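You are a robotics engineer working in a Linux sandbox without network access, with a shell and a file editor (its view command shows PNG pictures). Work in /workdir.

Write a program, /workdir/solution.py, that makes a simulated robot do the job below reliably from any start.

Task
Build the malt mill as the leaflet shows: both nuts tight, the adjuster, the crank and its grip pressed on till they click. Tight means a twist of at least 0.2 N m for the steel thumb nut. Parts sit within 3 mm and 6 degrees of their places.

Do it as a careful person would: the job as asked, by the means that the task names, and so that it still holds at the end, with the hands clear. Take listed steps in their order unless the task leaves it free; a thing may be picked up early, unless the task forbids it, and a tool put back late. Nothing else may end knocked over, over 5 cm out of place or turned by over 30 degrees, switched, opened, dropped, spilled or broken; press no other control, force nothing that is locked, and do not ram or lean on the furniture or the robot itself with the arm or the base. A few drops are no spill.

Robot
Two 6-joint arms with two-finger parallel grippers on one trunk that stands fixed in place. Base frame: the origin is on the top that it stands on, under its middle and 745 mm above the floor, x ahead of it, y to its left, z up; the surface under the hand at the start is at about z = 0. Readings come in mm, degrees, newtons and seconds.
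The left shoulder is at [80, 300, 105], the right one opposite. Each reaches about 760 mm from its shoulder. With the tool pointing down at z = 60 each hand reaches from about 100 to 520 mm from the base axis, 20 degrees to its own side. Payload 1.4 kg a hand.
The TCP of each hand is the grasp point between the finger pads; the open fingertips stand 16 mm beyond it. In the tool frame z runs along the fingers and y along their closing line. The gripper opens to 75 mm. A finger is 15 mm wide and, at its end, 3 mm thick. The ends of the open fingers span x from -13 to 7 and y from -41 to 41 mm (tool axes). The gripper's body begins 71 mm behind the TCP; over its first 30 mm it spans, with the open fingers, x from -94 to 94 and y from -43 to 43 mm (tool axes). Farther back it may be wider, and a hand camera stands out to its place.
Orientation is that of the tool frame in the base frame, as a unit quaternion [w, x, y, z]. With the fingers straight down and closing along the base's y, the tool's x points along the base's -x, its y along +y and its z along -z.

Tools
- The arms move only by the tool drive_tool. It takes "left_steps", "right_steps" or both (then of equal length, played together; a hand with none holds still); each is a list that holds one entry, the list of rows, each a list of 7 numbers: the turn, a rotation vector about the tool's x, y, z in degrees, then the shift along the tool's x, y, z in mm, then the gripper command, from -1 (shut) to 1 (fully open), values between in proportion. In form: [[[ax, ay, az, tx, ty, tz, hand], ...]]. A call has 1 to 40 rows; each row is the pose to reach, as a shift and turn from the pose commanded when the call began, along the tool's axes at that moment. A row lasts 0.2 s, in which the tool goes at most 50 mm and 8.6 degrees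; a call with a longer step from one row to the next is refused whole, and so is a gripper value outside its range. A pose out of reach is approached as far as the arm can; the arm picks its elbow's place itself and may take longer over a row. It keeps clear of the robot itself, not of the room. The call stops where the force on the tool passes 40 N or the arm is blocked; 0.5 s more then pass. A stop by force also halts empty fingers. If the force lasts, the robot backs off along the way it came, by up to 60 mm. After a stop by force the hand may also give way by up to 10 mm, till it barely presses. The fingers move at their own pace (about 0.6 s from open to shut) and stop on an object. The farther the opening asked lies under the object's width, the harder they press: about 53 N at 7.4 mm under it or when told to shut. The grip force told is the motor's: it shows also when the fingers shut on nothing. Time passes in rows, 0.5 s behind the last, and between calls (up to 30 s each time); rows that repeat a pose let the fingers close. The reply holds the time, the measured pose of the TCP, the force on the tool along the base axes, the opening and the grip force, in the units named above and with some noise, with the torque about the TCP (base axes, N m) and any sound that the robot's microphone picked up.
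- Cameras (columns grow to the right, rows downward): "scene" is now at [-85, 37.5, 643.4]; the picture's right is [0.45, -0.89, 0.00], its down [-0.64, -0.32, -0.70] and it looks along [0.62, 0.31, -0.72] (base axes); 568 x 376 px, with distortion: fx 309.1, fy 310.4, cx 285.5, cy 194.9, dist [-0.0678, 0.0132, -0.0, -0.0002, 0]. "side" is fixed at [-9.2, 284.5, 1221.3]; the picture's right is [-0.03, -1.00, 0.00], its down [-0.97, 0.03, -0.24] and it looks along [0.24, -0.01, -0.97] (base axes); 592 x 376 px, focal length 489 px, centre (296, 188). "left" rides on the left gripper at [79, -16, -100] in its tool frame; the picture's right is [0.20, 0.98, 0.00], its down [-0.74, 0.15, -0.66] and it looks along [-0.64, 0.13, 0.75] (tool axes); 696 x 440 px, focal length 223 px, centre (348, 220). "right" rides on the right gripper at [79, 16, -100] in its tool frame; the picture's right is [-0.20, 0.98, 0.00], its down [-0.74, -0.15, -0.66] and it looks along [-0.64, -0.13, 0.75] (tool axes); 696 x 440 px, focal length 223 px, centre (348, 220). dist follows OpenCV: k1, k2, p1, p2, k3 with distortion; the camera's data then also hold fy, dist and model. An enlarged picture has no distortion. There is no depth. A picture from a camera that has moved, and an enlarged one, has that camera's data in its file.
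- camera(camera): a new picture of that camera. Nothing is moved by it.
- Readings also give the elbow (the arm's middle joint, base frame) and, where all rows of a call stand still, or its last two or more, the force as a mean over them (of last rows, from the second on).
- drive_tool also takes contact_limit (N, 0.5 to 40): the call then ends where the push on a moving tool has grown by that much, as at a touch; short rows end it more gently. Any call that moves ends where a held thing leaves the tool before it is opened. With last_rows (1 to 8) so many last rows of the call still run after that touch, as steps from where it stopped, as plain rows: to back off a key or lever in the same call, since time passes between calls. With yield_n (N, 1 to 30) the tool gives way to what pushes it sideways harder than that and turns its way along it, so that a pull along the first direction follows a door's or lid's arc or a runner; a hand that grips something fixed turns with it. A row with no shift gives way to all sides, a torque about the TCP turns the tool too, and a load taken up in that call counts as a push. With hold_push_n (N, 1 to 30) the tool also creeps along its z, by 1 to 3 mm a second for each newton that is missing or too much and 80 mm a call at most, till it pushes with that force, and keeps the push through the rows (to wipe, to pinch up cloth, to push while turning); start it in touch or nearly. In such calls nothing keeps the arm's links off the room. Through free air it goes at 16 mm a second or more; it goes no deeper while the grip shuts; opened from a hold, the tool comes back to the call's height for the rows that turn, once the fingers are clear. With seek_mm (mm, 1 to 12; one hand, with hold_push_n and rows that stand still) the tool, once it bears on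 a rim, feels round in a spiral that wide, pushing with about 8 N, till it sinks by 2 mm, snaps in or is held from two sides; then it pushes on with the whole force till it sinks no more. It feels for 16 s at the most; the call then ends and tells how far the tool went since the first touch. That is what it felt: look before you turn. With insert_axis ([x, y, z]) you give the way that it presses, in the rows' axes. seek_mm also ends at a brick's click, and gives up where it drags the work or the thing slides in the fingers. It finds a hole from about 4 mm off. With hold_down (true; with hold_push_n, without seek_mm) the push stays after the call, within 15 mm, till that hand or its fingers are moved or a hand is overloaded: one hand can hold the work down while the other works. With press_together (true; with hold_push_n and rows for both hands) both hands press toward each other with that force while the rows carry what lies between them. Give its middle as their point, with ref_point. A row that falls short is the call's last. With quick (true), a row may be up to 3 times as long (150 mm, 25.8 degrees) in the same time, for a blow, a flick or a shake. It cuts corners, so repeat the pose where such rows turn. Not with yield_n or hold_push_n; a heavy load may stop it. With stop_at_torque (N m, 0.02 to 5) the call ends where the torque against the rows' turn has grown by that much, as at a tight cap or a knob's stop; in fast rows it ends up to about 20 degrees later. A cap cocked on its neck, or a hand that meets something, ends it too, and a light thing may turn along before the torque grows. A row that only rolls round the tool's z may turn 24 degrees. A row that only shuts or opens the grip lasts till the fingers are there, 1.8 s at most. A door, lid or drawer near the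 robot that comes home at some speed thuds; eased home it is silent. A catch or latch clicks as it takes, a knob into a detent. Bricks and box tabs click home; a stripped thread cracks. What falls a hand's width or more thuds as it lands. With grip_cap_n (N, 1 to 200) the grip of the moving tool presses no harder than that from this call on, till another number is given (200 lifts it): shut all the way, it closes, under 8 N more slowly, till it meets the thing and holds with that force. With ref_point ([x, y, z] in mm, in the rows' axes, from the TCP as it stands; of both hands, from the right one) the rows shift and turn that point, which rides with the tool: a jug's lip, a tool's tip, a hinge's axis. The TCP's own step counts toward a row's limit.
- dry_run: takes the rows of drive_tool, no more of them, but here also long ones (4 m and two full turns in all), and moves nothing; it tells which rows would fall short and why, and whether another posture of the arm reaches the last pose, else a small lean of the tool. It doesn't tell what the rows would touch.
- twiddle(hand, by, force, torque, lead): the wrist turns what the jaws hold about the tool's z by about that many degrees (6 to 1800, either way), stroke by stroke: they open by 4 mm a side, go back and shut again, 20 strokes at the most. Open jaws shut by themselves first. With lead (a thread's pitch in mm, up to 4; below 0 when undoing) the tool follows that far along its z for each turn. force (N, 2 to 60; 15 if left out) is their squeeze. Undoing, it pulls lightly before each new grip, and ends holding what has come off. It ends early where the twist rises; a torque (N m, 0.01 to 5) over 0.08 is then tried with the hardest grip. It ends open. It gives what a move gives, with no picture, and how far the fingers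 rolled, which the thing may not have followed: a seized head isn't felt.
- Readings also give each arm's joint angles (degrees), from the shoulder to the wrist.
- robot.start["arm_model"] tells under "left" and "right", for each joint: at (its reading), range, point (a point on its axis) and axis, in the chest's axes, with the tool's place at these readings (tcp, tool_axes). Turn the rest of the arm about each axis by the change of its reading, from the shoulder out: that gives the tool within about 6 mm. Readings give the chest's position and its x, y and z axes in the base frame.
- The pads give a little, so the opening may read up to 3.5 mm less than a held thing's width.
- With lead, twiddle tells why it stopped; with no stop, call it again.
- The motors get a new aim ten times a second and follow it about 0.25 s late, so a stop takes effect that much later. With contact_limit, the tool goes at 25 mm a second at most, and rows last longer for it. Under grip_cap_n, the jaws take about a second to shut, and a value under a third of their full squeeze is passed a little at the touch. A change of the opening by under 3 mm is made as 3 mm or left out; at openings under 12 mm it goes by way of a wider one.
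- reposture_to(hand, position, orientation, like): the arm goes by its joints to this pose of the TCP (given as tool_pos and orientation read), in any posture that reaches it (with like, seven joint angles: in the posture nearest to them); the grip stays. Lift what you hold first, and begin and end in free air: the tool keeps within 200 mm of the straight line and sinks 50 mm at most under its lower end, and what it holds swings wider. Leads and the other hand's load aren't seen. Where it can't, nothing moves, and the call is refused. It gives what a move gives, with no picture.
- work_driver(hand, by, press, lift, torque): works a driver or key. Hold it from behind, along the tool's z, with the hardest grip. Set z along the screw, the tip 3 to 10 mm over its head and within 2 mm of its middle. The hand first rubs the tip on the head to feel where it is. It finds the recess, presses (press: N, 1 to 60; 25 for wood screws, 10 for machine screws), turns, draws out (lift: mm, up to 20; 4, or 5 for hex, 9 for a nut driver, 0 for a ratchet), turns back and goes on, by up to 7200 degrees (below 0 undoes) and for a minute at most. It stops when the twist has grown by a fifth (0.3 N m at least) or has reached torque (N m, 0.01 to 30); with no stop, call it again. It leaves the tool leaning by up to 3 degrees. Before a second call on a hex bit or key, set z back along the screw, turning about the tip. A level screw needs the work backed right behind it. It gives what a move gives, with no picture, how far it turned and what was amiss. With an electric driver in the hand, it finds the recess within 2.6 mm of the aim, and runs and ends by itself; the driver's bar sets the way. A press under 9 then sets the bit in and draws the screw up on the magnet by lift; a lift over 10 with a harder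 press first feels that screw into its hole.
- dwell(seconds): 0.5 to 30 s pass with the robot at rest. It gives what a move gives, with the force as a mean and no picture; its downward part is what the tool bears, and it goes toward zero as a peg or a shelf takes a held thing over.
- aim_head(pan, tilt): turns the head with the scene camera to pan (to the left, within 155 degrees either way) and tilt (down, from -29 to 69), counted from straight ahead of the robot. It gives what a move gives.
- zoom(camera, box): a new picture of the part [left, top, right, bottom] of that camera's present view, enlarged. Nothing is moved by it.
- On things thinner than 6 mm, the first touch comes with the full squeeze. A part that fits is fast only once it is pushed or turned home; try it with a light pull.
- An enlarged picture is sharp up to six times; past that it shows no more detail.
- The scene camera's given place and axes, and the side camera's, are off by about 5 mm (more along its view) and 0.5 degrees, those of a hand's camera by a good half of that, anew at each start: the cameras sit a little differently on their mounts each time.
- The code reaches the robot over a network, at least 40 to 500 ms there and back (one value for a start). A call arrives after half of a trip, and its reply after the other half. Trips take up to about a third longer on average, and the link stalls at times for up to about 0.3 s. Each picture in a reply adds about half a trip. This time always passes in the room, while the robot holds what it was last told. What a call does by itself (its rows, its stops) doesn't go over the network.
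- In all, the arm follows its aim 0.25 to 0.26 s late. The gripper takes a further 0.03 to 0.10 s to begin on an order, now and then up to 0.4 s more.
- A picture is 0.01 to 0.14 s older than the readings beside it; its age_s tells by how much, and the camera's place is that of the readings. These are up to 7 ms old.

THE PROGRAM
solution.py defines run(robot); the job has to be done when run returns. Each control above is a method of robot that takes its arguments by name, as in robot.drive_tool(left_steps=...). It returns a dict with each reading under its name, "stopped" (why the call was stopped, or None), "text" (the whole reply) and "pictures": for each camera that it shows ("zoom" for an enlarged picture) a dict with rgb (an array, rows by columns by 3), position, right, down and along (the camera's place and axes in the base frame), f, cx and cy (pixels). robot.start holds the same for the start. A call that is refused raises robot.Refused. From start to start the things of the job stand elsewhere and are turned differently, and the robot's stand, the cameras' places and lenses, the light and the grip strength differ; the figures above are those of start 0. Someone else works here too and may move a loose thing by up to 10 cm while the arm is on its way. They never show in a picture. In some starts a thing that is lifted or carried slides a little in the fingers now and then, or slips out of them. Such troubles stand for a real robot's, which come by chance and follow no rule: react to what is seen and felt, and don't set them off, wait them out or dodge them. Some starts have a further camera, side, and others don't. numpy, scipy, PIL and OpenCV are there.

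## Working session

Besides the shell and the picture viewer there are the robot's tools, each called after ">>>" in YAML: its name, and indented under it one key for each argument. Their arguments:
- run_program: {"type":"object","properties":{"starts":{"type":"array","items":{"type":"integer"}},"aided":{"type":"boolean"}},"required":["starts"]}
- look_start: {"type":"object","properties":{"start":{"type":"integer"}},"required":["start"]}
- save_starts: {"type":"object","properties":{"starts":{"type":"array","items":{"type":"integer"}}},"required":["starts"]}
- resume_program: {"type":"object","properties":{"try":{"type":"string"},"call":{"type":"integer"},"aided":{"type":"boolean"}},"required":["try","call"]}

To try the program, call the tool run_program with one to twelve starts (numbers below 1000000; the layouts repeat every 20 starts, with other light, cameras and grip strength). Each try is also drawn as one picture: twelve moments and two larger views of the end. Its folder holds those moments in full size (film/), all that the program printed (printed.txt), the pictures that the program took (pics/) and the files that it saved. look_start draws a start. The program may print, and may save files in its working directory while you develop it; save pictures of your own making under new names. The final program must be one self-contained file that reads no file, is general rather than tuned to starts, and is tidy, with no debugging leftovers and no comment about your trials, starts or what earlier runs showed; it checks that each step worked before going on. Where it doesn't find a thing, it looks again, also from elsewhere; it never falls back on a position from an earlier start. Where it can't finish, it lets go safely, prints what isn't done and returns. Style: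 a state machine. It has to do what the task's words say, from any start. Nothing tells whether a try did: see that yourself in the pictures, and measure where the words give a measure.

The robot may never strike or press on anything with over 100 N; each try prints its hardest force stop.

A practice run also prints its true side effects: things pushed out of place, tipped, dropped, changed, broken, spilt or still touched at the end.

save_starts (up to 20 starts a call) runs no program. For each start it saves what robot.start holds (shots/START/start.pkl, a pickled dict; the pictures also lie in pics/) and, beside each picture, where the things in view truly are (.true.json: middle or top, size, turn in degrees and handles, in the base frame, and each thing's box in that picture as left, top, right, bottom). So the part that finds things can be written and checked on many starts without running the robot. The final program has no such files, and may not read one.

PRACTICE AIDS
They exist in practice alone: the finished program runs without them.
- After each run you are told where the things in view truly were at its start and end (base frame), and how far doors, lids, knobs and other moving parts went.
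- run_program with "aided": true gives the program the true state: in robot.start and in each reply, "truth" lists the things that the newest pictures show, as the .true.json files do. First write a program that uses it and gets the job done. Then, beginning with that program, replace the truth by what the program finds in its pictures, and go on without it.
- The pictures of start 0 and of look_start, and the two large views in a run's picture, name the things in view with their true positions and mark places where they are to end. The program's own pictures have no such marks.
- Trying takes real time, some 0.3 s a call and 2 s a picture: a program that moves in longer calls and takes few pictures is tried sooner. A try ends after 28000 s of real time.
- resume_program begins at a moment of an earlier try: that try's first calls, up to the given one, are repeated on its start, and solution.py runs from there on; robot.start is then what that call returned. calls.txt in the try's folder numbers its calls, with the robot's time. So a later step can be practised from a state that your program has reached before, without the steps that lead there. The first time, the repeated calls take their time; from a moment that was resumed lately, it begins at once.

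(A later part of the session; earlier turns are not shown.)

View /workdir/runs/002_start1/pics/000_scene.png

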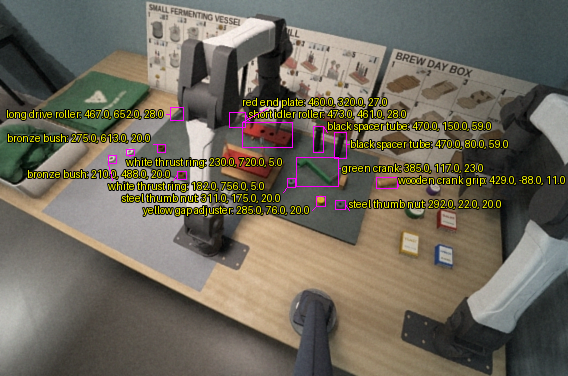

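View /workdir/runs/002_start1/pics/000_side.png

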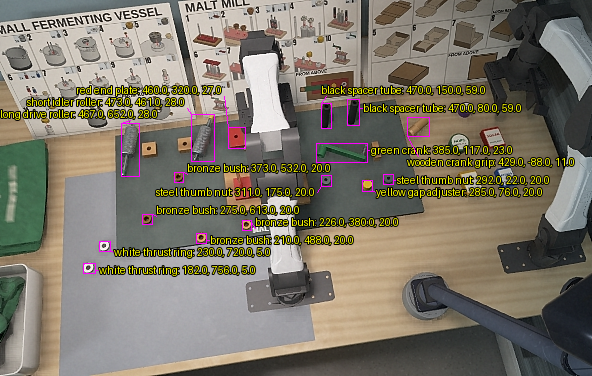

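```bash
cd /workdir; python3 - <<'E'
import json,pickle,os
for i in range(20):
    d=json.load(open(f'shots/{i}/pics/000_scene.true.json'))
    s=pickle.load(open(f'shots/{i}/start.pkl','rb'))
    print('==',i,list(s['pictures']),s['pictures']['scene']['position'],s['head pan, tilt'],s['left_tool_pos'],s['right_tool_pos'],s['chest position'], [ (c,p['rgb'].shape[:2],p['f']) for c,p in s['pictures'].items()])
    print('; '.join(f"{t['name'].split()[-1] if 'roller' not in t['name'] else t['name'].split()[0]} {int(t['centre'][0])},{int(t['centre'][1])},{int(t['centre'][2])} y{int(t['yaw'])} t{t['tilt']}" for t in d['things']))
E
cat > solution.py <<'E'
import numpy as np
from PIL import Image
def run(robot):
    r=robot.reposture_to(hand='left',position=[60,620,250],orientation=[0,-0.7071,0.7071,0])
    print(r['text'])
    r=robot.aim_head(pan=24,tilt=35)
    print(r['text'], r['pictures'].keys())
    r=robot.camera(camera='scene')
    r=robot.camera(camera='side')
    r=robot.zoom(camera='side',box=[200,0,400,110])
    r=robot.zoom(camera='side',box=[200,100,400,230])
    r=robot.zoom(camera='side',box=[90,80,240,240])
    r=robot.zoom(camera='side',box=[300,80,450,240])
    r=robot.zoom(camera='scene',box=[190,90,420,250])
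    print({k:(v if k!='rgb' else v.shape) for k,v in r['pictures']['zoom'].items()})
E
```

```text
== 0 ['scene', 'right', 'left', 'side'] [-85.   37.5 643.4] [26.6, 45.9] [396.4, 296.5, 129.8] [398.7, -296.5, 127.4] [-0.2, -0.0, 104.9] [('scene', (376, 568), 309.1), ('right', (440, 696), 223.1), ('left', (440, 696), 223.1), ('side', (376, 592), 488.8)]
bush 223,427,20 y-158 t0; bush 282,721,8 y109 t180; bush 157,257,8 y-17 t0; bush 346,723,8 y170 t0; long 510,682,28 y155 t90; short 441,705,66 y-70 t0; ring 212,591,17 y-49 t0; tube 470,150,59 y-90 t0; ring 394,576,17 y-33 t0; tube 470,80,59 y-90 t0; plate 460,320,27 y-90 t0; nut 315,142,20 y-142 t0; nut 416,3,20 y116 t0; adjuster 280,96,20 y-120 t0; crank 385,152,23 y121 t90; grip 210,152,23 y-42 t90
== 1 ['scene', 'right', 'left', 'side'] [-94.1  27.5 628.5] [22.6, 57.5] [398.5, 296.4, 119.3] [397.6, -296.9, 105.1] [-0.1, -0.1, 105.0] [('scene', (376, 568), 255.7), ('right', (440, 696), 223.1), ('left', (440, 696), 223.1), ('side', (376, 592), 486.3)]
bush 210,488,20 y-38 t0; bush 226,380,20 y-32 t0; bush 373,532,20 y-87 t0; bush 275,613,20 y-130 t0; long 467,652,28 y-101 t90; short 473,461,28 y67 t90; ring 230,720,5 y90 t0; tube 470,150,59 y-90 t0; ring 182,756,5 y-113 t0; tube 470,80,59 y-90 t0; plate 460,320,27 y-90 t0; nut 311,175,20 y19 t0; nut 292,22,20 y43 t0; adjuster 285,76,20 y-177 t0; crank 385,117,23 y62 t90; grip 429,-88,11 y33 t90
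== 2 ['scene', 'right', 'left', 'side'] [-106.2   41.   624.7] [37.3, 60.7] [188.8, 628.2, 118.3] [398.1, -296.6, 111.8] [-0.0, -0.1, 105.1] [('scene', (376, 568), 311.3), ('right', (440, 696), 223.1), ('left', (440, 696), 223.1), ('side', (376, 592), 377.6)]
bush 215,726,8 y-75 t180; bush 302,451,20 y-155 t0; bush 391,505,20 y-126 t0; bush 298,498,20 y162 t0; long 467,640,28 y93 t90; short 444,699,66 y-112 t0; ring 229,456,17 y-12 t0; tube 470,150,59 y-90 t0; tube 470,80,59 y-90 t0; plate 460,320,27 y-90 t0; nut 297,129,20 y-64 t0; nut 334,185,20 y-38 t0; adjuster 299,43,20 y152 t0; crank 399,80,23 y-69 t90; grip 154,11,11 y167 t90; carton 365,-270,11 y-86 t0
== 3 ['scene', 'right', 'left', 'side'] [-95.6  51.  642.7] [38.4, 46.9] [159.3, 540.7, 123.6] [397.7, -297.2, 109.9] [0.1, -0.2, 105.1] [('scene', (376, 568), 256.4), ('right', (440, 696), 223.1), ('left', (440, 696), 223.1), ('side', (376, 592), 481.5)]
bush 241,516,20 y-69 t0; bush 332,481,20 y-114 t0; bush 391,474,20 y29 t0; bush 390,685,20 y36 t0; long 393,425,32 y141 t85; short 478,673,28 y100 t90; ring 343,763,5 y-33 t0; tube 470,150,59 y-90 t0; ring 213,461,17 y104 t0; tube 470,80,59 y-90 t0; plate 460,320,27 y-90 t0; nut 292,182,20 y106 t0; nut 294,105,20 y3 t0; adjuster 287,50,20 y76 t0; crank 380,35,46 y-25 t0; grip 444,-36,23 y-120 t90
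== 4 ['scene', 'right', 'left', 'side'] [-86.1  34.6 641.9] [25.0, 47.5] [397.6, 297.0, 124.0] [398.0, -296.7, 105.7] [-0.3, -0.0, 105.0] [('scene', (376, 568), 307.6), ('right', (440, 696), 223.1), ('left', (440, 696), 223.1), ('side', (376, 592), 516.5)]
bush 201,704,8 y-104 t0; bush 303,452,20 y117 t0; bush 287,676,20 y103 t0; bush 297,633,20 y64 t0; long 477,645,28 y97 t90; short 448,699,66 y-28 t0; ring 404,479,17 y121 t0; tube 470,150,59 y-90 t0; ring 355,460,17 y-68 t0; tube 470,80,59 y-90 t0; plate 460,320,27 y-90 t0; nut 292,172,20 y-104 t0; nut 411,112,20 y103 t0; adjuster 330,20,20 y-143 t0; crank 370,80,46 y90 t0; grip 208,70,24 y176 t90
== 5 ['scene', 'right', 'left', 'side'] [-97.5  30.7 626.7] [26.2, 59.0] [160.0, 541.0, 127.9] [397.9, -297.3, 123.6] [-0.0, 0.0, 105.0] [('scene', (376, 568), 274.9), ('right', (440, 696), 223.1), ('left', (440, 696), 223.1), ('side', (376, 592), 499.0)]
bush 323,667,20 y-56 t0; bush 328,465,20 y8 t0; bush 229,440,20 y-68 t0; bush 386,482,20 y145 t0; long 469,468,28 y110 t90; short 539,636,16 y1 t90; ring 404,658,17 y79 t0; tube 470,150,59 y-90 t0; ring 263,545,17 y65 t0; tube 470,80,59 y-90 t0; plate 460,320,27 y-90 t0; nut 398,139,20 y80 t0; nut 321,27,20 y-67 t0; adjuster 421,11,20 y165 t0; crank 261,72,23 y-8 t90; grip 442,193,23 y107 t90
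== 6 ['scene', 'right', 'left', 'side'] [-87.2  40.1 644.2] [28.8, 45.9] [398.0, 297.2, 123.9] [397.5, -296.9, 117.4] [0.0, -0.1, 105.1] [('scene', (376, 568), 304.6), ('right', (440, 696), 223.1), ('left', (440, 696), 223.1), ('side', (376, 592), 481.4)]
bush 366,658,20 y-51 t0; bush 211,703,10 y-176 t90; bush 414,587,20 y70 t0; bush 343,461,20 y131 t0; long 540,425,16 y5 t90; short 446,698,66 y-69 t0; ring 335,508,17 y-124 t0; tube 470,150,59 y-90 t0; ring 151,307,5 y54 t0; tube 470,80,59 y-90 t0; plate 460,320,27 y-90 t0; nut 248,60,20 y-158 t0; nut 410,109,20 y-106 t0; adjuster 285,144,20 y156 t0; crank 370,80,46 y90 t0; grip 204,153,23 y-7 t90
== 7 ['scene', 'right', 'left', 'side'] [-95.   41.4 635.4] [32.5, 52.2] [397.8, 297.3, 122.3] [397.8, -297.3, 116.3] [-0.1, -0.1, 105.0] [('scene', (376, 568), 322.7), ('right', (440, 696), 223.1), ('left', (440, 696), 223.1), ('side', (376, 592), 516.5)]
bush 234,468,20 y-127 t0; bush 394,711,8 y47 t0; bush 394,526,20 y22 t0; bush 217,335,20 y28 t0; long 521,484,28 y-24 t90; short 430,735,16 y-30 t89; ring 345,559,17 y-17 t0; tube 470,150,59 y-90 t0; ring 278,677,17 y82 t0; tube 470,80,59 y-90 t0; plate 460,320,27 y-90 t0; nut 278,164,20 y71 t0; nut 278,81,20 y-36 t0; adjuster 312,40,20 y90 t0; crank 394,155,23 y122 t90; grip 150,121,12 y-46 t90
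== 8 ['scene', 'right', 'left', 'side'] [-92.7  34.2 633.3] [26.9, 53.7] [159.9, 540.1, 123.7] [397.6, -296.6, 109.8] [0.1, 0.2, 104.8] [('scene', (376, 568), 288.6), ('right', (440, 696), 223.1), ('left', (440, 696), 223.1), ('side', (376, 592), 487.8)]
bush 355,689,20 y-24 t0; bush 391,545,20 y86 t0; bush 205,726,8 y27 t0; bush 425,700,10 y13 t73; long 455,612,46 y0 t90; short 545,677,16 y180 t90; ring 231,408,17 y-63 t0; tube 470,150,59 y-90 t0; ring 248,599,17 y-152 t0; tube 470,80,59 y-90 t0; plate 460,320,27 y-90 t0; nut 248,83,20 y45 t0; nut 326,12,20 y-134 t0; adjuster 417,168,20 y-126 t0; crank 338,105,23 y-158 t90; grip 512,59,23 y34 t90
== 9 ['scene', 'right', 'left', 'side'] [-90.8  46.8 645. ] [34.1, 45.3] [159.1, 539.5, 122.1] [398.4, -296.9, 116.6] [0.1, -0.1, 105.0] [('scene', (376, 568), 291.8), ('right', (440, 696), 223.1), ('left', (440, 696), 223.1), ('side', (376, 592), 497.2)]
bush 339,636,20 y-32 t0; bush 268,458,20 y-150 t0; bush 418,603,20 y-22 t0; bush 429,497,20 y64 t0; long 509,481,28 y3 t90; short 481,639,28 y60 t90; tube 470,150,59 y-90 t0; ring 335,471,17 y-2 t0; tube 470,80,59 y-90 t0; plate 460,320,27 y-90 t0; nut 279,152,20 y178 t0; nut 282,99,20 y-22 t0; adjuster 444,27,20 y89 t0; crank 366,155,23 y-141 t90; grip 485,-38,24 y-72 t90; carton 365,-270,11 y-86 t0
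== 10 ['scene', 'right', 'left', 'side'] [-94.   36.4 633.2] [28.9, 53.8] [397.9, 297.4, 125.1] [397.1, -297.4, 118.4] [-0.0, -0.0, 105.0] [('scene', (376, 568), 285.0), ('right', (440, 696), 223.1), ('left', (440, 696), 223.1), ('side', (376, 592), 454.1)]
bush 262,579,20 y-107 t0; bush 368,609,20 y24 t0; bush 232,260,20 y-46 t0; bush 238,651,20 y30 t0; long 482,434,28 y68 t90; short 363,518,28 y-91 t90; ring 418,674,17 y139 t0; tube 470,150,59 y-90 t0; ring 382,465,17 y146 t0; tube 470,80,59 y-90 t0; plate 460,320,27 y-90 t0; nut 337,135,20 y179 t0; nut 255,135,20 y-15 t0; adjuster 314,55,20 y-65 t0; crank 413,95,23 y-80 t90; grip 151,38,11 y54 t90
== 11 ['scene', 'right', 'left', 'side'] [-104.4   53.5  635.4] [43.9, 52.2] [158.6, 535.9, 128.3] [395.6, -297.3, 134.1] [-0.0, 0.1, 104.9] [('scene', (376, 568), 266.5), ('right', (440, 696), 223.1), ('left', (440, 696), 223.1), ('side', (376, 592), 410.7)]
bush 250,732,8 y-157 t0; bush 182,707,8 y98 t0; bush 345,659,20 y121 t0; bush 412,470,20 y10 t0; long 438,697,72 y13 t0; short 469,455,28 y-80 t90; ring 241,526,17 y-14 t0; tube 470,150,59 y-90 t0; ring 319,522,17 y-8 t0; tube 470,80,59 y-90 t0; plate 460,320,27 y-90 t0; nut 362,158,20 y-10 t0; nut 412,3,20 y-17 t0; adjuster 300,160,20 y-86 t0; crank 382,79,23 y12 t90; grip 180,-5,17 y-75 t105
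== 12 ['scene', 'right', 'left', 'side'] [-106.1   49.8  631. ] [42.7, 55.6] [398.7, 296.7, 125.1] [398.3, -297.2, 122.3] [0.0, -0.2, 105.0] [('scene', (376, 568), 311.3), ('right', (440, 696), 223.1), ('left', (440, 696), 223.1), ('side', (376, 592), 516.5)]
bush 359,666,20 y-1 t0; bush 189,632,20 y-1 t0; bush 372,446,20 y-122 t0; long 458,634,28 y35 t90; short 459,579,28 y-146 t90; ring 196,572,17 y-31 t0; tube 420,150,59 y-90 t0; ring 274,727,5 y49 t0; tube 420,80,59 y-90 t0; plate 410,320,27 y-90 t0; nut 257,82,20 y-114 t0; nut 271,32,20 y-25 t0; adjuster 283,176,20 y31 t0; crank 320,80,46 y90 t0; grip 86,66,11 y-17 t90; pot 410,-225,12 y-90 t0
== 13 ['scene', 'right', 'left', 'side'] [-90.6  36.6 637.3] [27.8, 50.9] [398.6, 297.6, 126.1] [399.0, -296.8, 124.4] [-0.2, 0.0, 105.0] [('scene', (376, 568), 292.4), ('right', (440, 696), 223.1), ('left', (440, 696), 223.1), ('side', (376, 592), 438.3)]
bush 187,712,8 y-150 t0; bush 298,471,20 y97 t0; bush 230,281,20 y-156 t0; bush 246,678,20 y-101 t0; long 446,641,30 y-105 t99; short 502,658,28 y61 t90; ring 323,676,17 y35 t0; tube 470,150,59 y-90 t0; ring 390,715,5 y151 t180; tube 470,80,59 y-90 t0; plate 460,320,27 y-90 t0; nut 416,108,20 y163 t0; nut 295,122,20 y104 t0; adjuster 422,51,20 y13 t0; crank 370,80,46 y90 t0; grip 208,122,23 y-3 t90
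== 14 ['scene', 'right', 'left', 'side'] [-104.5   55.2  637. ] [44.8, 51.0] [398.6, 297.1, 118.9] [397.4, -297.1, 103.8] [0.0, 0.0, 104.9] [('scene', (376, 568), 313.4), ('right', (440, 696), 223.1), ('left', (440, 696), 223.1), ('side', (376, 592), 496.5)]
bush 354,467,20 y112 t0; bush 289,686,20 y-2 t0; bush 401,680,20 y96 t0; bush 308,468,20 y87 t0; long 476,444,28 y86 t90; short 455,653,28 y-87 t90; ring 111,725,5 y-63 t0; tube 470,150,59 y-90 t0; ring 232,570,17 y-70 t0; tube 470,80,59 y-90 t0; plate 460,320,27 y-90 t0; nut 429,54,20 y1 t0; nut 417,124,20 y169 t0; adjuster 338,172,20 y30 t0; crank 273,75,23 y65 t90; grip 446,204,24 y41 t90
== 15 ['scene', 'right', 'left', 'side'] [-91.   47.9 645.7] [34.8, 44.9] [398.2, 296.8, 120.9] [397.8, -296.8, 114.7] [-0.1, 0.0, 105.0] [('scene', (376, 568), 317.7), ('right', (440, 696), 223.1), ('left', (440, 696), 223.1), ('side', (376, 592), 494.4)]
bush 355,498,20 y-19 t0; bush 211,358,20 y77 t0; bush 418,469,20 y-6 t0; bush 271,610,20 y-3 t0; long 444,668,28 y-71 t90; short 540,514,16 y1 t90; ring 257,555,17 y-88 t0; tube 470,150,59 y-90 t0; ring 337,627,17 y143 t0; tube 470,80,59 y-90 t0; plate 460,320,27 y-90 t0; nut 416,167,20 y-61 t0; nut 292,44,20 y61 t0; adjuster 332,113,20 y-18 t0; crank 370,80,46 y90 t0; grip 511,175,23 y-121 t90
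== 16 ['scene', 'right', 'left', 'side'] [-89.4  46.  646.3] [33.1, 44.5] [158.8, 541.5, 127.7] [397.7, -296.8, 123.8] [0.0, -0.1, 105.0] [('scene', (376, 568), 309.4), ('right', (440, 696), 223.1), ('left', (440, 696), 223.1), ('side', (376, 592), 516.5)]
bush 411,531,20 y96 t0; bush 226,643,20 y39 t0; bush 271,674,20 y-4 t0; bush 350,491,20 y16 t0; long 540,536,16 y1 t90; short 468,661,28 y96 t90; ring 419,600,17 y177 t0; tube 470,150,59 y-90 t0; ring 213,300,17 y130 t0; tube 470,80,59 y-90 t0; plate 460,320,27 y-90 t0; nut 342,102,20 y-9 t0; nut 297,99,20 y-31 t0; adjuster 310,48,20 y-74 t0; crank 408,80,23 y93 t90; grip 476,-43,23 y12 t90
== 17 ['scene', 'right', 'left', 'side'] [-100.7   34.5  625.7] [30.2, 59.8] [396.4, 297.5, 127.9] [398.3, -296.9, 120.6] [-0.1, 0.0, 104.9] [('scene', (376, 568), 247.0), ('right', (440, 696), 223.1), ('left', (440, 696), 223.1), ('side', (376, 592), 499.9)]
bush 219,302,20 y38 t0; bush 227,700,9 y-40 t72; bush 360,667,20 y-43 t0; bush 301,727,8 y179 t180; long 463,411,34 y2 t83; short 471,676,28 y126 t90; ring 359,577,17 y82 t0; tube 470,150,59 y-90 t0; ring 282,532,17 y-142 t0; tube 470,80,59 y-90 t0; plate 460,310,27 y-90 t0; nut 321,157,20 y-79 t0; nut 429,168,20 y151 t0; adjuster 262,48,20 y59 t0; crank 372,149,23 y92 t90; grip 207,150,23 y-40 t90
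== 18 ['scene', 'right', 'left', 'side'] [-92.7  41.9 638.6] [31.9, 49.9] [396.1, 297.4, 127.6] [397.6, -296.5, 124.0] [0.1, -0.0, 104.9] [('scene', (376, 568), 255.2), ('right', (440, 696), 223.1), ('left', (440, 696), 223.1), ('side', (376, 592), 498.0)]
bush 390,643,20 y-168 t0; bush 266,636,20 y113 t0; bush 411,470,20 y96 t0; bush 312,665,20 y-147 t0; long 475,441,28 y-75 t90; short 501,627,28 y-145 t90; ring 158,738,5 y102 t0; tube 470,150,59 y-90 t0; ring 358,484,17 y2 t0; tube 470,80,59 y-90 t0; plate 460,320,27 y-90 t0; nut 271,172,20 y46 t0; nut 275,74,20 y-104 t0; adjuster 326,184,20 y-59 t0; crank 360,116,23 y-154 t90; grip 489,-90,12 y-117 t90
== 19 ['scene', 'right', 'left', 'side'] [-86.8  29.4 637.9] [21.8, 50.4] [397.7, 297.2, 127.0] [397.2, -297.5, 126.8] [-0.2, -0.1, 104.9] [('scene', (376, 568), 289.3), ('right', (440, 696), 223.1), ('left', (440, 696), 223.1), ('side', (376, 592), 516.5)]
bush 393,624,20 y-15 t0; bush 284,721,8 y-106 t0; bush 413,546,20 y137 t0; bush 297,627,20 y157 t0; long 460,443,28 y-125 t90; short 488,641,28 y28 t90; ring 232,505,17 y126 t0; tube 470,150,59 y-90 t0; ring 402,494,17 y-84 t0; tube 470,80,59 y-90 t0; plate 460,320,27 y-90 t0; nut 275,47,20 y32 t0; nut 420,137,20 y-94 t0; adjuster 336,183,20 y129 t0; crank 335,60,23 y76 t90; grip 501,201,24 y-91 t90
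```

>>> run_program:
  starts: [0]

```text
start 0: the program crashed; ended at 0 s after 1 calls; force stops 0; side effects: none; picture: runs/003_start0/film.png
truly, at the start (base frame, mm): bronze bush middle [223.0, 427.0, 20.0], turned -158.0 degrees; bronze bush middle [282.0, 721.0, 8.0], turned 109.0 degrees; bronze bush middle [157.0, 257.0, 8.0], turned -17.0 degrees; bronze bush middle [346.0, 723.0, 8.0], turned 170.0 degrees; long drive roller middle [510.0, 682.0, 28.0], turned 155.0 degrees; short idler roller middle [441.0, 705.0, 66.0], turned -70.0 degrees; white thrust ring middle [212.0, 591.0, 17.0], turned -49.0 degrees; black spacer tube middle [470.0, 150.0, 59.0], turned -90.0 degrees; white thrust ring middle [394.0, 576.0, 17.0], turned -33.0 degrees; black spacer tube middle [470.0, 80.0, 59.0], turned -90.0 degrees; red end plate middle [460.0, 320.0, 27.0], turned -90.0 degrees; steel thumb nut middle [315.0, 142.0, 20.0], turned -142.0 degrees; steel thumb nut middle [416.0, 3.0, 20.0], turned 116.0 degrees; yellow gap adjuster middle [280.0, 96.0, 20.0], turned -120.0 degrees; green crank middle [385.0, 152.0, 23.0], turned 121.0 degrees; wooden crank grip middle [210.0, 152.0, 23.0], turned -42.0 degrees
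truly, at the end (base frame, mm): bronze bush middle [223.0, 427.0, 20.0], turned -158.0 degrees; bronze bush middle [282.0, 721.0, 8.0], turned 109.0 degrees; bronze bush middle [157.0, 257.0, 8.0], turned -17.0 degrees; bronze bush middle [346.0, 723.0, 8.0], turned 170.0 degrees; long drive roller middle [510.0, 682.0, 28.0], turned 155.0 degrees; short idler roller middle [441.0, 705.0, 66.0], turned -70.0 degrees; white thrust ring middle [212.0, 591.0, 17.0], turned -49.0 degrees; black spacer tube middle [470.0, 150.0, 59.0], turned -90.0 degrees; white thrust ring middle [394.0, 576.0, 17.0], turned -33.0 degrees; black spacer tube middle [470.0, 80.0, 59.0], turned -90.0 degrees; red end plate middle [460.0, 320.0, 27.0], turned -90.0 degrees; steel thumb nut middle [315.0, 142.0, 20.0], turned -142.0 degrees; steel thumb nut middle [416.0, 3.0, 20.0], turned 116.0 degrees; yellow gap adjuster middle [280.0, 96.0, 20.0], turned -120.0 degrees; green crank middle [385.0, 152.0, 23.0], turned 121.0 degrees; wooden crank grip middle [210.0, 152.0, 23.0], turned -42.0 degrees
Traceback (most recent call last):
  File "solution.py", line 4, in run
    r=robot.reposture_to(hand='left',position=[60,620,250],orientation=[0,-0.7071,0.7071,0])
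Refused: it found no way there; nothing moved
```

```bash
cd /workdir; cat > solution.py <<'E'
import numpy as np
from scipy.spatial.transform import Rotation as Rot
def run(robot):
    s=robot.start
    q=s['left_orientation']; R=Rot.from_quat([q[1],q[2],q[3],q[0]]).as_matrix(); p=np.array(s['left_tool_pos'])
    def rows(R,p,R1,p1,n):
        out=[]
        rv=Rot.from_matrix(R.T@R1).as_rotvec(degrees=True)
        for i in range(1,n+1):
            out.append(list(rv*i/n)+list(R.T@(p1-p)*i/n)+[1])
        return [out]
    p1=p+[-60,0,130]
    r=robot.drive_tool(left_steps=rows(R,p,R,p1,6)); print(r['text'], list(r['pictures']))
    R2=Rot.from_euler('z',90,degrees=True).as_matrix()@R; p2=np.array([60,600,250.])
    r=robot.drive_tool(left_steps=rows(R,p1,R2,p2,16)); print(r['text'])
    r=robot.aim_head(pan=24,tilt=35)
    print(r['text'], r['pictures'].keys())
    r=robot.camera(camera='scene')
    r=robot.camera(camera='side')
    r=robot.zoom(camera='side',box=[200,0,400,110])
    r=robot.zoom(camera='side',box=[200,100,400,230])
    r=robot.zoom(camera='side',box=[90,80,240,240])
    r=robot.zoom(camera='side',box=[300,80,450,240])
    r=robot.zoom(camera='scene',box=[190,90,420,250])
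    print({k:(v if k!='rgb' else v.shape) for k,v in r['pictures']['zoom'].items()})
    r=robot.zoom(camera='scene',box=[210,100,310,170])
    r=robot.zoom(camera='scene',box=[300,120,400,190])
    r=robot.zoom(camera='scene',box=[210,160,310,230])
    r=robot.zoom(camera='scene',box=[300,180,400,250])
E
```

```text
(no output)
```

>>> run_program:
  starts: [0]

```text
start 0: the program ran to its end; ended at 10 s after 14 calls; force stops 0; side effects: none; picture: runs/004_start0/film.png
truly, at the start (base frame, mm): bronze bush middle [223.0, 427.0, 20.0], turned -158.0 degrees; bronze bush middle [282.0, 721.0, 8.0], turned 109.0 degrees; bronze bush middle [157.0, 257.0, 8.0], turned -17.0 degrees; bronze bush middle [346.0, 723.0, 8.0], turned 170.0 degrees; long drive roller middle [510.0, 682.0, 28.0], turned 155.0 degrees; short idler roller middle [441.0, 705.0, 66.0], turned -70.0 degrees; white thrust ring middle [212.0, 591.0, 17.0], turned -49.0 degrees; black spacer tube middle [470.0, 150.0, 59.0], turned -90.0 degrees; white thrust ring middle [394.0, 576.0, 17.0], turned -33.0 degrees; black spacer tube middle [470.0, 80.0, 59.0], turned -90.0 degrees; red end plate middle [460.0, 320.0, 27.0], turned -90.0 degrees; steel thumb nut middle [315.0, 142.0, 20.0], turned -142.0 degrees; steel thumb nut middle [416.0, 3.0, 20.0], turned 116.0 degrees; yellow gap adjuster middle [280.0, 96.0, 20.0], turned -120.0 degrees; green crank middle [385.0, 152.0, 23.0], turned 121.0 degrees; wooden crank grip middle [210.0, 152.0, 23.0], turned -42.0 degrees
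truly, at the end (base frame, mm): bronze bush middle [186.0, 424.0, 8.0], turned -17.0 degrees; bronze bush middle [282.0, 721.0, 8.0], turned 109.0 degrees; bronze bush middle [157.0, 257.0, 8.0], turned -17.0 degrees; bronze bush middle [346.0, 723.0, 8.0], turned 170.0 degrees; long drive roller middle [510.0, 682.0, 28.0], turned 155.0 degrees; short idler roller middle [441.0, 705.0, 66.0], turned -70.0 degrees; white thrust ring middle [212.0, 591.0, 17.0], turned -49.0 degrees; black spacer tube middle [470.0, 150.0, 59.0], turned -90.0 degrees; white thrust ring middle [394.0, 576.0, 17.0], turned -33.0 degrees; black spacer tube middle [470.0, 80.0, 59.0], turned -90.0 degrees; red end plate middle [474.0, 334.0, 27.0], turned -84.0 degrees; steel thumb nut middle [315.0, 142.0, 20.0], turned -142.0 degrees; steel thumb nut middle [416.0, 3.0, 20.0], turned 116.0 degrees; yellow gap adjuster middle [280.0, 96.0, 20.0], turned -120.0 degrees; green crank middle [385.0, 152.0, 23.0], turned 122.0 degrees; wooden crank grip middle [210.0, 152.0, 23.0], turned -42.0 degrees
86.9, 299.0, 345.9]
left hand out of reach, approached as far as the arm can: row 2 (row 2: joint 4 at its end (1 is at the shoulder); short by 23.0 mm and 0.0 degrees)
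right_tool_pos: [398.7, -296.3, 127.4]
right_orientation: [-0.009, -0.001, 1.0, 0.002]
right_wrist_force: [-0.6, -0.4, -0.2]
right_wrist_torque: [0.0, 0.0, 0.01]
right_grip_width: 75.0
right_finger_force: 0.0
right_joint angles: [0.4, 26.1, 0.0, 72.0, 82.9, 89.7, 0.3]
right_elbow: [196.1, -298.8, 342.1]
left joints allow a turn about the tool's z of: [120.0, -120.0]
chest position: [-0.2, -0.0, 104.9]
chest axes: [[1.0, 0.0, 0.0], [0.0, 1.0, 0.0], [0.0, 0.0, 1.0]]
head pan, tilt: [26.6, 45.9] []
time_s: 5.0
left_tool_pos: [112.1, 598.4, 139.2]
left_orientation: [-0.003, -0.705, 0.709, -0.017]
left_wrist_force: [-1.3, -1.8, -1.0]
left_wrist_torque: [0.02, 0.02, -0.02]
left_grip_width: 75.0
left_finger_force: 0.1
left_joint angles: [-81.9, 17.9, 0.0, 81.0, 82.6, 88.7, 7.8]
left_elbow: [73.9, 400.0, 356.0]
right_tool_pos: [398.7, -296.2, 127.4]
right_orientation: [-0.009, -0.001, 1.0, 0.002]
right_wrist_force: [-0.4, -0.5, -0.2]
right_wrist_torque: [-0.02, 0.01, 0.0]
right_grip_width: 75.0
right_finger_force: 0.0
right_joint angles: [0.4, 26.1, 0.0, 72.0, 82.9, 89.7, 0.3]
right_elbow: [196.1, -298.8, 342.1]
left joints allow a turn about the tool's z of: [130.0, -110.0]
chest position: [-0.2, -0.0, 104.9]
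chest axes: [[1.0, 0.0, 0.0], [0.0, 1.0, 0.0], [0.0, 0.0, 1.0]]
head pan, tilt: [26.6, 45.9]
time_s: 6.3
left_tool_pos: [112.1, 598.6, 139.3]
left_orientation: [-0.003, -0.705, 0.709, -0.015]
left_wrist_force: [-0.3, -0.6, -0.4]
left_wrist_torque: [0.0, -0.03, 0.01]
left_grip_width: 75.0
left_finger_force: 0.0
left_joint angles: [-81.9, 17.8, 0.0, 81.0, 82.5, 88.8, 7.8]
left_elbow: [73.9, 400.0, 356.0]
right_tool_pos: [398.7, -296.3, 127.4]
right_orientation: [-0.009, -0.001, 1.0, 0.002]
right_wrist_force: [0.9, -0.3, -0.4]
right_wrist_torque: [-0.03, 0.02, 0.04]
right_grip_width: 75.0
right_finger_force: 0.0
right_joint angles: [0.4, 26.1, 0.0, 72.0, 82.9, 89.7, 0.3]
right_elbow: [196.1, -298.8, 342.1]
chest position: [-0.2, -0.0, 104.9]
chest axes: [[1.0, 0.0, 0.0], [0.0, 1.0, 0.0], [0.0, 0.0, 1.0]]
head pan, tilt: [24.0, 35.1] dict_keys([])
{'position': array([-76.2,  37.2, 660.2]), 'right': array([ 0.4061, -0.9138,  0.    ]), 'down': array([-0.5247, -0.2332, -0.8187]), 'along': array([ 0.7481,  0.3325, -0.5742]), 'f': 717.1, 'cx': 236.8, 'cy': 247.2, 'age_s': 0.032, 'rgb': (377, 568, 3)}
```

```bash
cd /workdir; ls runs/004_start0 runs/004_start0/*/; cat runs/004_start0/calls.txt; head -30 runs/004_start0/printed.txt
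```

```text
runs/004_start0:
calls.txt
film
film.png
pics
printed.txt
solution.py

runs/004_start0/film/:
00_0s.png
01_0s.png
02_6s.png
03_6s.png
04_6s.png
05_6s.png
06_6s.png
07_6s.png
08_6s.png
09_6s.png
10_10s.png
11_10s.png

runs/004_start0/pics/:
000_left.json
000_left.png
000_right.json
000_right.png
000_scene.json
000_scene.png
000_side.json
000_side.png
005_scene.json
005_scene.png
006_side.json
006_side.png
007_zoom.json
007_zoom.png
008_zoom.json
008_zoom.png
009_zoom.json
009_zoom.png
010_zoom.json
010_zoom.png
011_zoom.json
011_zoom.png
012_zoom.json
012_zoom.png
013_zoom.json
013_zoom.png
014_zoom.json
014_zoom.png
015_zoom.json
015_zoom.png
1 1.1 s drive_tool
2 5.0 s drive_tool
3 6.3 s aim_head
4 6.5 s camera
5 6.7 s camera
6 7.1 s zoom
7 7.4 s zoom
8 7.7 s zoom
9 7.9 s zoom
10 8.2 s zoom
11 8.6 s zoom
12 8.8 s zoom
13 9.1 s zoom
14 9.4 s zoom
time_s: 1.1
left_tool_pos: [384.6, 296.2, 150.3]
left_orientation: [-0.015, 0.001, 1.0, -0.003]
left_wrist_force: [-0.1, -0.4, -0.3]
left_wrist_torque: [0.03, 0.01, -0.02]
left_grip_width: 75.0
left_finger_force: 0.1
left_joint angles: [0.5, 24.0, 0.0, 69.9, 87.8, 89.7, 0.4]
left_elbow: [186.9, 299.0, 345.9]
left hand out of reach, approached as far as the arm can: row 2 (row 2: joint 4 at its end (1 is at the shoulder); short by 23.0 mm and 0.0 degrees)
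right_tool_pos: [398.7, -296.3, 127.4]
right_orientation: [-0.009, -0.001, 1.0, 0.002]
right_wrist_force: [-0.6, -0.4, -0.2]
right_wrist_torque: [0.0, 0.0, 0.01]
right_grip_width: 75.0
right_finger_force: 0.0
right_joint angles: [0.4, 26.1, 0.0, 72.0, 82.9, 89.7, 0.3]
right_elbow: [196.1, -298.8, 342.1]
left joints allow a turn about the tool's z of: [120.0, -120.0]
chest position: [-0.2, -0.0, 104.9]
chest axes: [[1.0, 0.0, 0.0], [0.0, 1.0, 0.0], [0.0, 0.0, 1.0]]
head pan, tilt: [26.6, 45.9] []
time_s: 5.0
left_tool_pos: [112.1, 598.4, 139.2]
left_orientation: [-0.003, -0.705, 0.709, -0.017]
left_wrist_force: [-1.3, -1.8, -1.0]
left_wrist_torque: [0.02, 0.02, -0.02]
left_grip_width: 75.0
left_finger_force: 0.1
left_joint angles: [-81.9, 17.9, 0.0, 81.0, 82.6, 88.7, 7.8]
```

View /workdir/runs/004_start0/film.png

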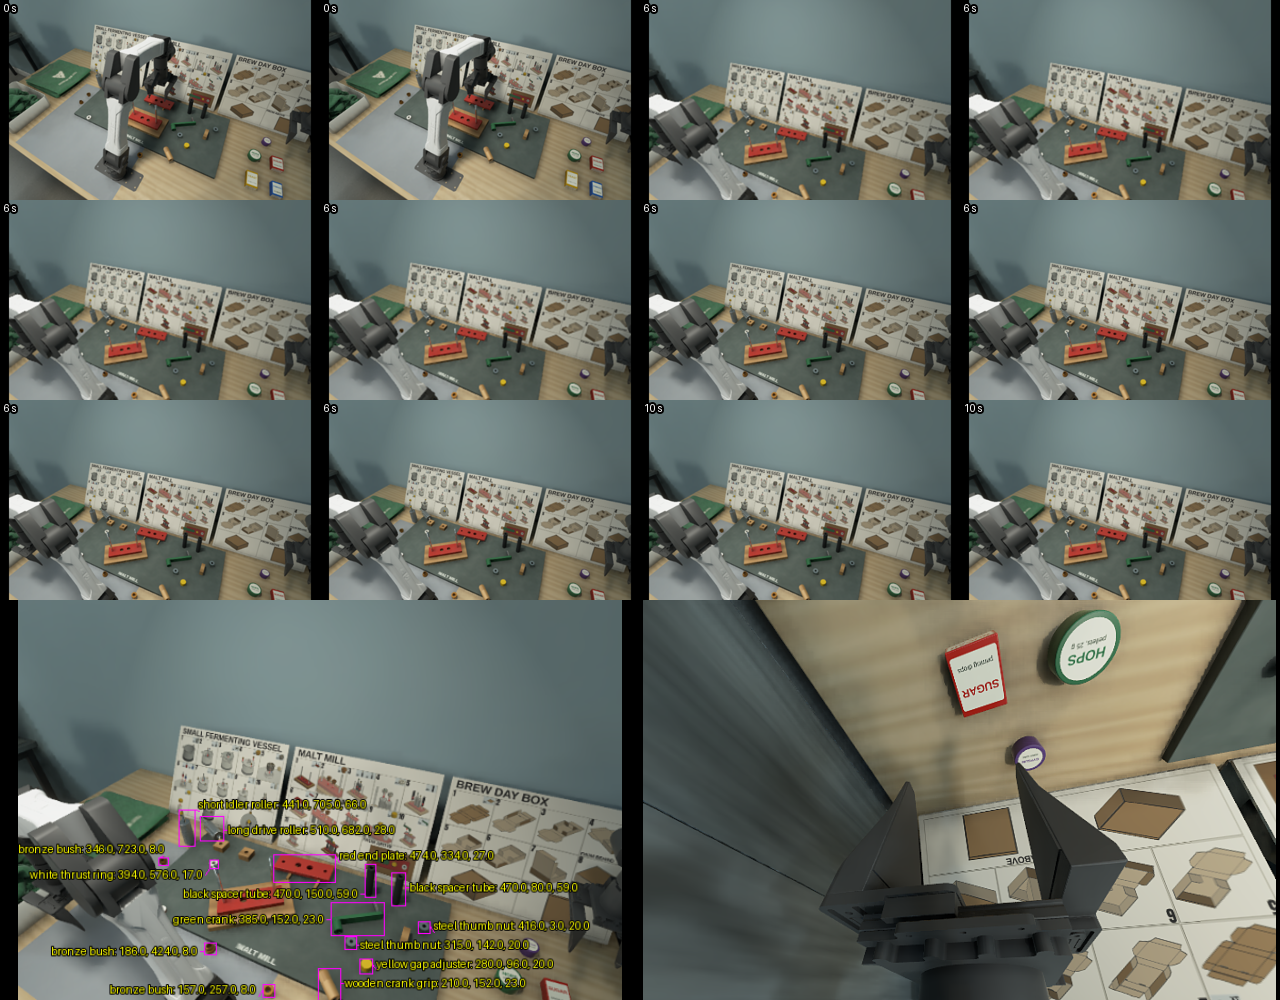

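```bash
cd /workdir; python3 - <<'E'
from PIL import Image
import glob
fs=sorted(glob.glob('runs/004_start0/pics/*zoom.png'))
ims=[Image.open(f) for f in fs]
print([i.size for i in ims])
def sheet(ims,name,cols=2,s=1.0):
    w=max(i.size[0] for i in ims);h=max(i.size[1] for i in ims)
    S=Image.new('RGB',(w*cols,h*((len(ims)+cols-1)//cols)))
    for k,i in enumerate(ims): S.paste(i,((k%cols)*w,(k//cols)*h))
    S=S.resize((int(S.size[0]*s),int(S.size[1]*s)),Image.LANCZOS);S.save(name)
sheet(ims[:4],'/tmp/a.png',s=1.3);sheet(ims[5:],'/tmp/b.png',s=1.4)
E
```

```text
[(592, 376), (592, 376), (592, 376), (592, 376), (568, 377), (568, 377), (568, 377), (568, 377), (568, 377)]
```

View /tmp/a.png

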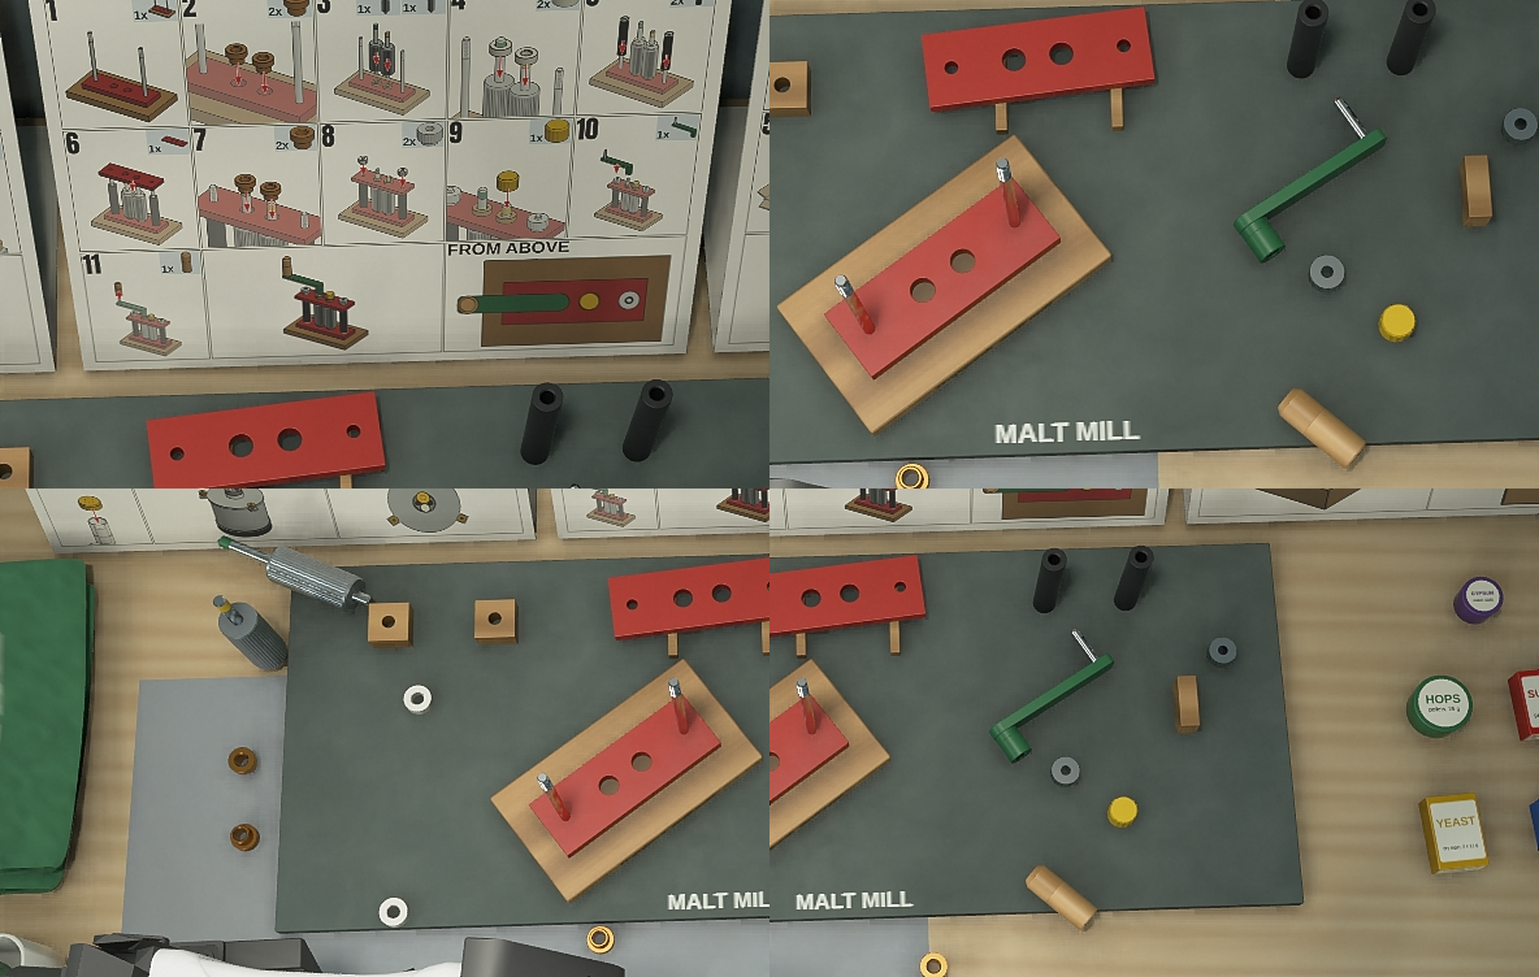

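View /tmp/b.png

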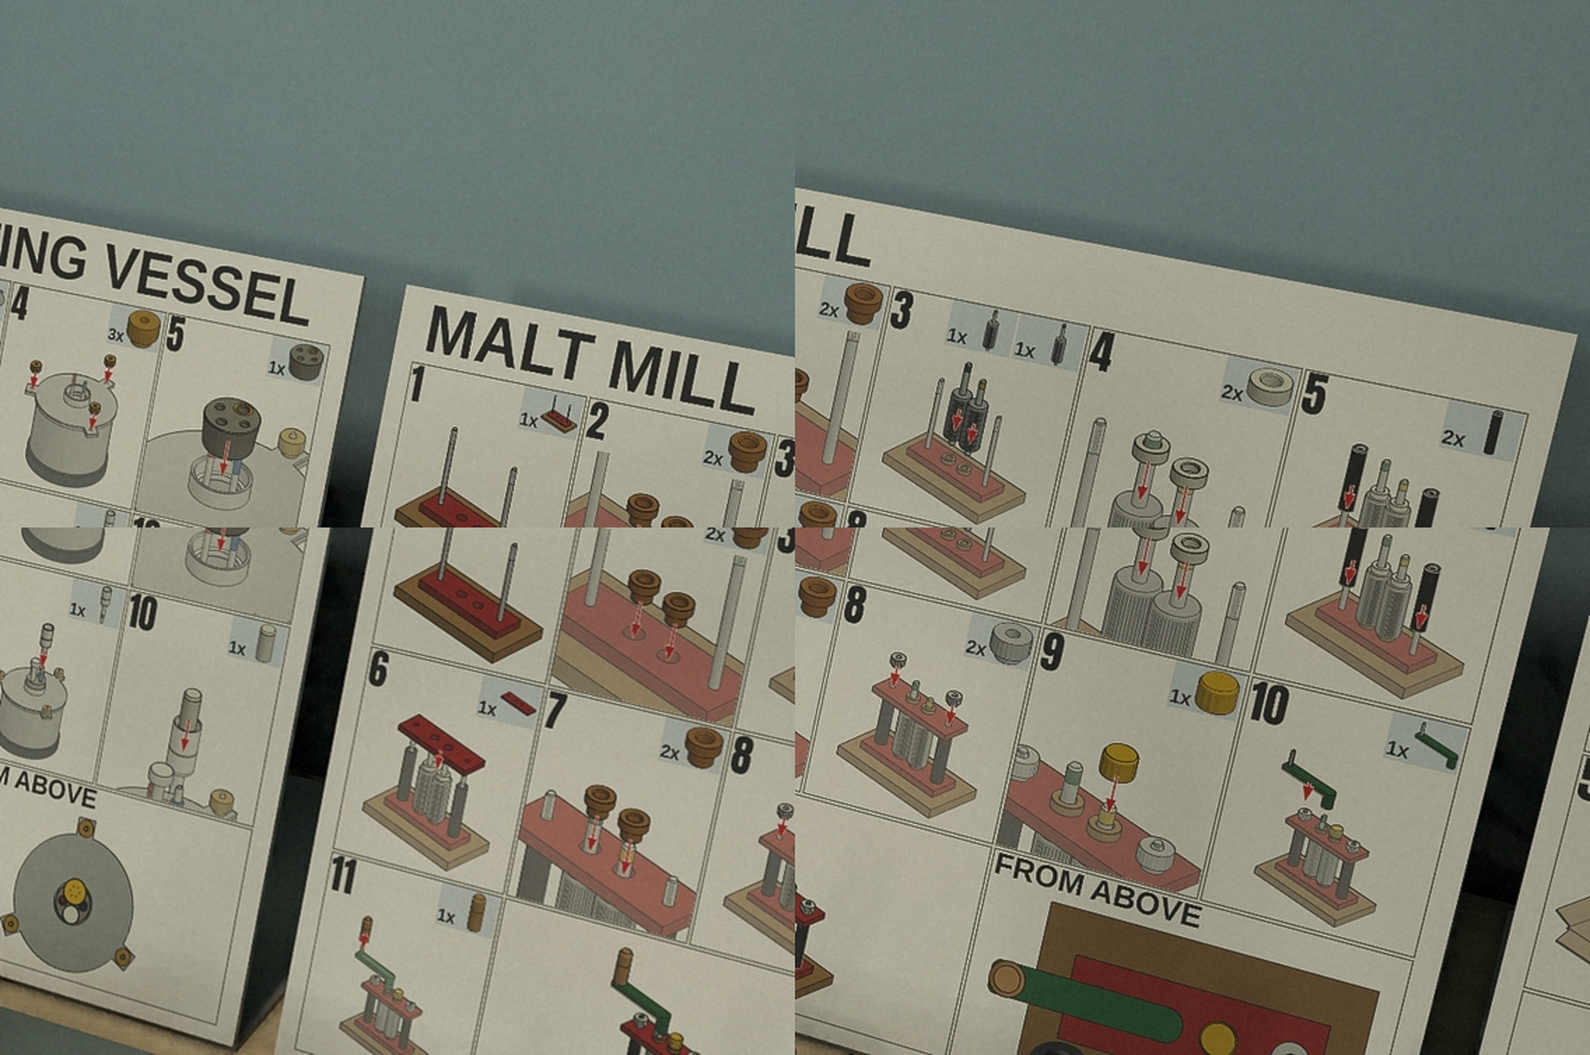

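```bash
cd /workdir; pip list 2>/dev/null | head -40; free -g; df -h /workdir | tail -1; python3 - <<'E'
import pickle,numpy as np
from scipy.spatial.transform import Rotation as Rot
for i in [0,2,3,11]:
  s=pickle.load(open(f'shots/{i}/start.pkl','rb'))
  for h in ['left','right']:
    m=s['arm_model'][h]
    at=np.array(m['at']);P=np.array(m['point']);A=np.array(m['axis'])
    # bring to reference configuration
    ref=np.array([0,0,0,90,90,90,0.])
    tcp=np.array(m['tcp']);Rt=np.array(m['tool_axes']).T
    for j in [0,1,3,4,5,6]:
        R=Rot.from_rotvec(A[j]/np.linalg.norm(A[j])*(ref[j]-at[j]),degrees=True).as_matrix()
        for k in range(j+1,7):
            P[k]=R@(P[k]-P[j])+P[j];A[k]=R@A[k]
        tcp=R@(tcp-P[j])+P[j];Rt=R@Rt
    print(i,h,np.round(P[[0,1,3,4,5,6]],1).tolist(),np.round(tcp,1),np.round(Rt,3).tolist())
print(np.round(A,3))
E
```

```text
               total        used        free      shared  buff/cache   available
Mem:               3           0           3           0           0           3
Swap:              0           0           0
/dev/vda        252G  1.5G   80G   2% /
0 left [[60.0, 300.0, -40.9], [80.0, 299.9, 0.0], [80.0, 300.0, 264.0], [325.0, 299.9, 324.1], [364.5, 300.0, 250.0], [325.0, 300.0, 214.7]] [280.9 300.   83.8] [[-1.0, 0.0, -0.0], [0.0, 1.0, 0.0], [0.0, 0.0, -1.0]]
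0 right [[60.0, -300.0, -40.9], [80.0, -299.9, -0.0], [80.0, -299.9, 264.0], [325.0, -299.9, 324.1], [364.5, -300.0, 250.0], [325.0, -300.0, 214.7]] [ 281.  -300.    83.7] [[-1.0, 0.0, -0.0], [0.0, 1.0, 0.0], [0.0, 0.0, -1.0]]
2 left [[60.0, 300.0, -40.9], [80.0, 300.0, 0.0], [80.0, 300.0, 264.0], [325.0, 300.0, 324.0], [364.5, 300.0, 250.1], [325.0, 300.1, 214.7]] [281.  300.1  83.7] [[-1.0, -0.0, 0.0], [-0.0, 1.0, -0.0], [-0.0, -0.0, -1.0]]
2 right [[60.0, -300.0, -40.9], [80.0, -299.9, -0.0], [80.0, -300.0, 264.0], [325.0, -300.0, 324.1], [364.5, -300.0, 250.1], [325.0, -300.0, 214.7]] [ 281.  -300.    83.7] [[-1.0, 0.0, -0.0], [0.0, 1.0, -0.0], [0.0, -0.0, -1.0]]
3 left [[60.0, 300.0, -40.9], [80.0, 299.9, -0.0], [80.0, 300.0, 264.1], [325.0, 300.0, 324.1], [364.5, 300.0, 250.1], [325.0, 300.0, 214.8]] [281.  300.   83.7] [[-1.0, 0.0, 0.0], [0.0, 1.0, 0.0], [-0.0, 0.0, -1.0]]
3 right [[60.0, -300.0, -40.9], [80.0, -299.9, 0.0], [80.0, -299.9, 264.0], [325.0, -299.9, 324.0], [364.5, -300.0, 250.0], [325.0, -300.0, 214.7]] [ 281.  -300.    83.7] [[-1.0, 0.0, 0.0], [0.0, 1.0, 0.0], [-0.0, 0.0, -1.0]]
11 left [[60.0, 300.0, -40.9], [80.0, 300.0, 0.0], [80.0, 300.0, 264.1], [325.0, 300.0, 324.0], [364.5, 300.0, 250.0], [325.1, 300.1, 214.7]] [281.  300.   83.7] [[-1.0, -0.0, 0.0], [-0.0, 1.0, 0.0], [-0.0, -0.0, -1.0]]
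11 right [[60.0, -300.0, -40.9], [80.0, -300.0, 0.0], [80.0, -300.0, 264.0], [325.0, -299.9, 324.0], [364.5, -300.0, 250.0], [325.0, -300.0, 214.7]] [ 280.9 -300.    83.8] [[-1.0, -0.0, -0.0], [-0.0, 1.0, 0.0], [0.0, 0.0, -1.0]]
[[ 0.  0.  1.]
 [-0.  1.  0.]
 [ 0.  0.  0.]
 [-0.  1.  0.]
 [-0.  1.  0.]
 [-1. -0.  0.]
 [-0.  0. -1.]]
```

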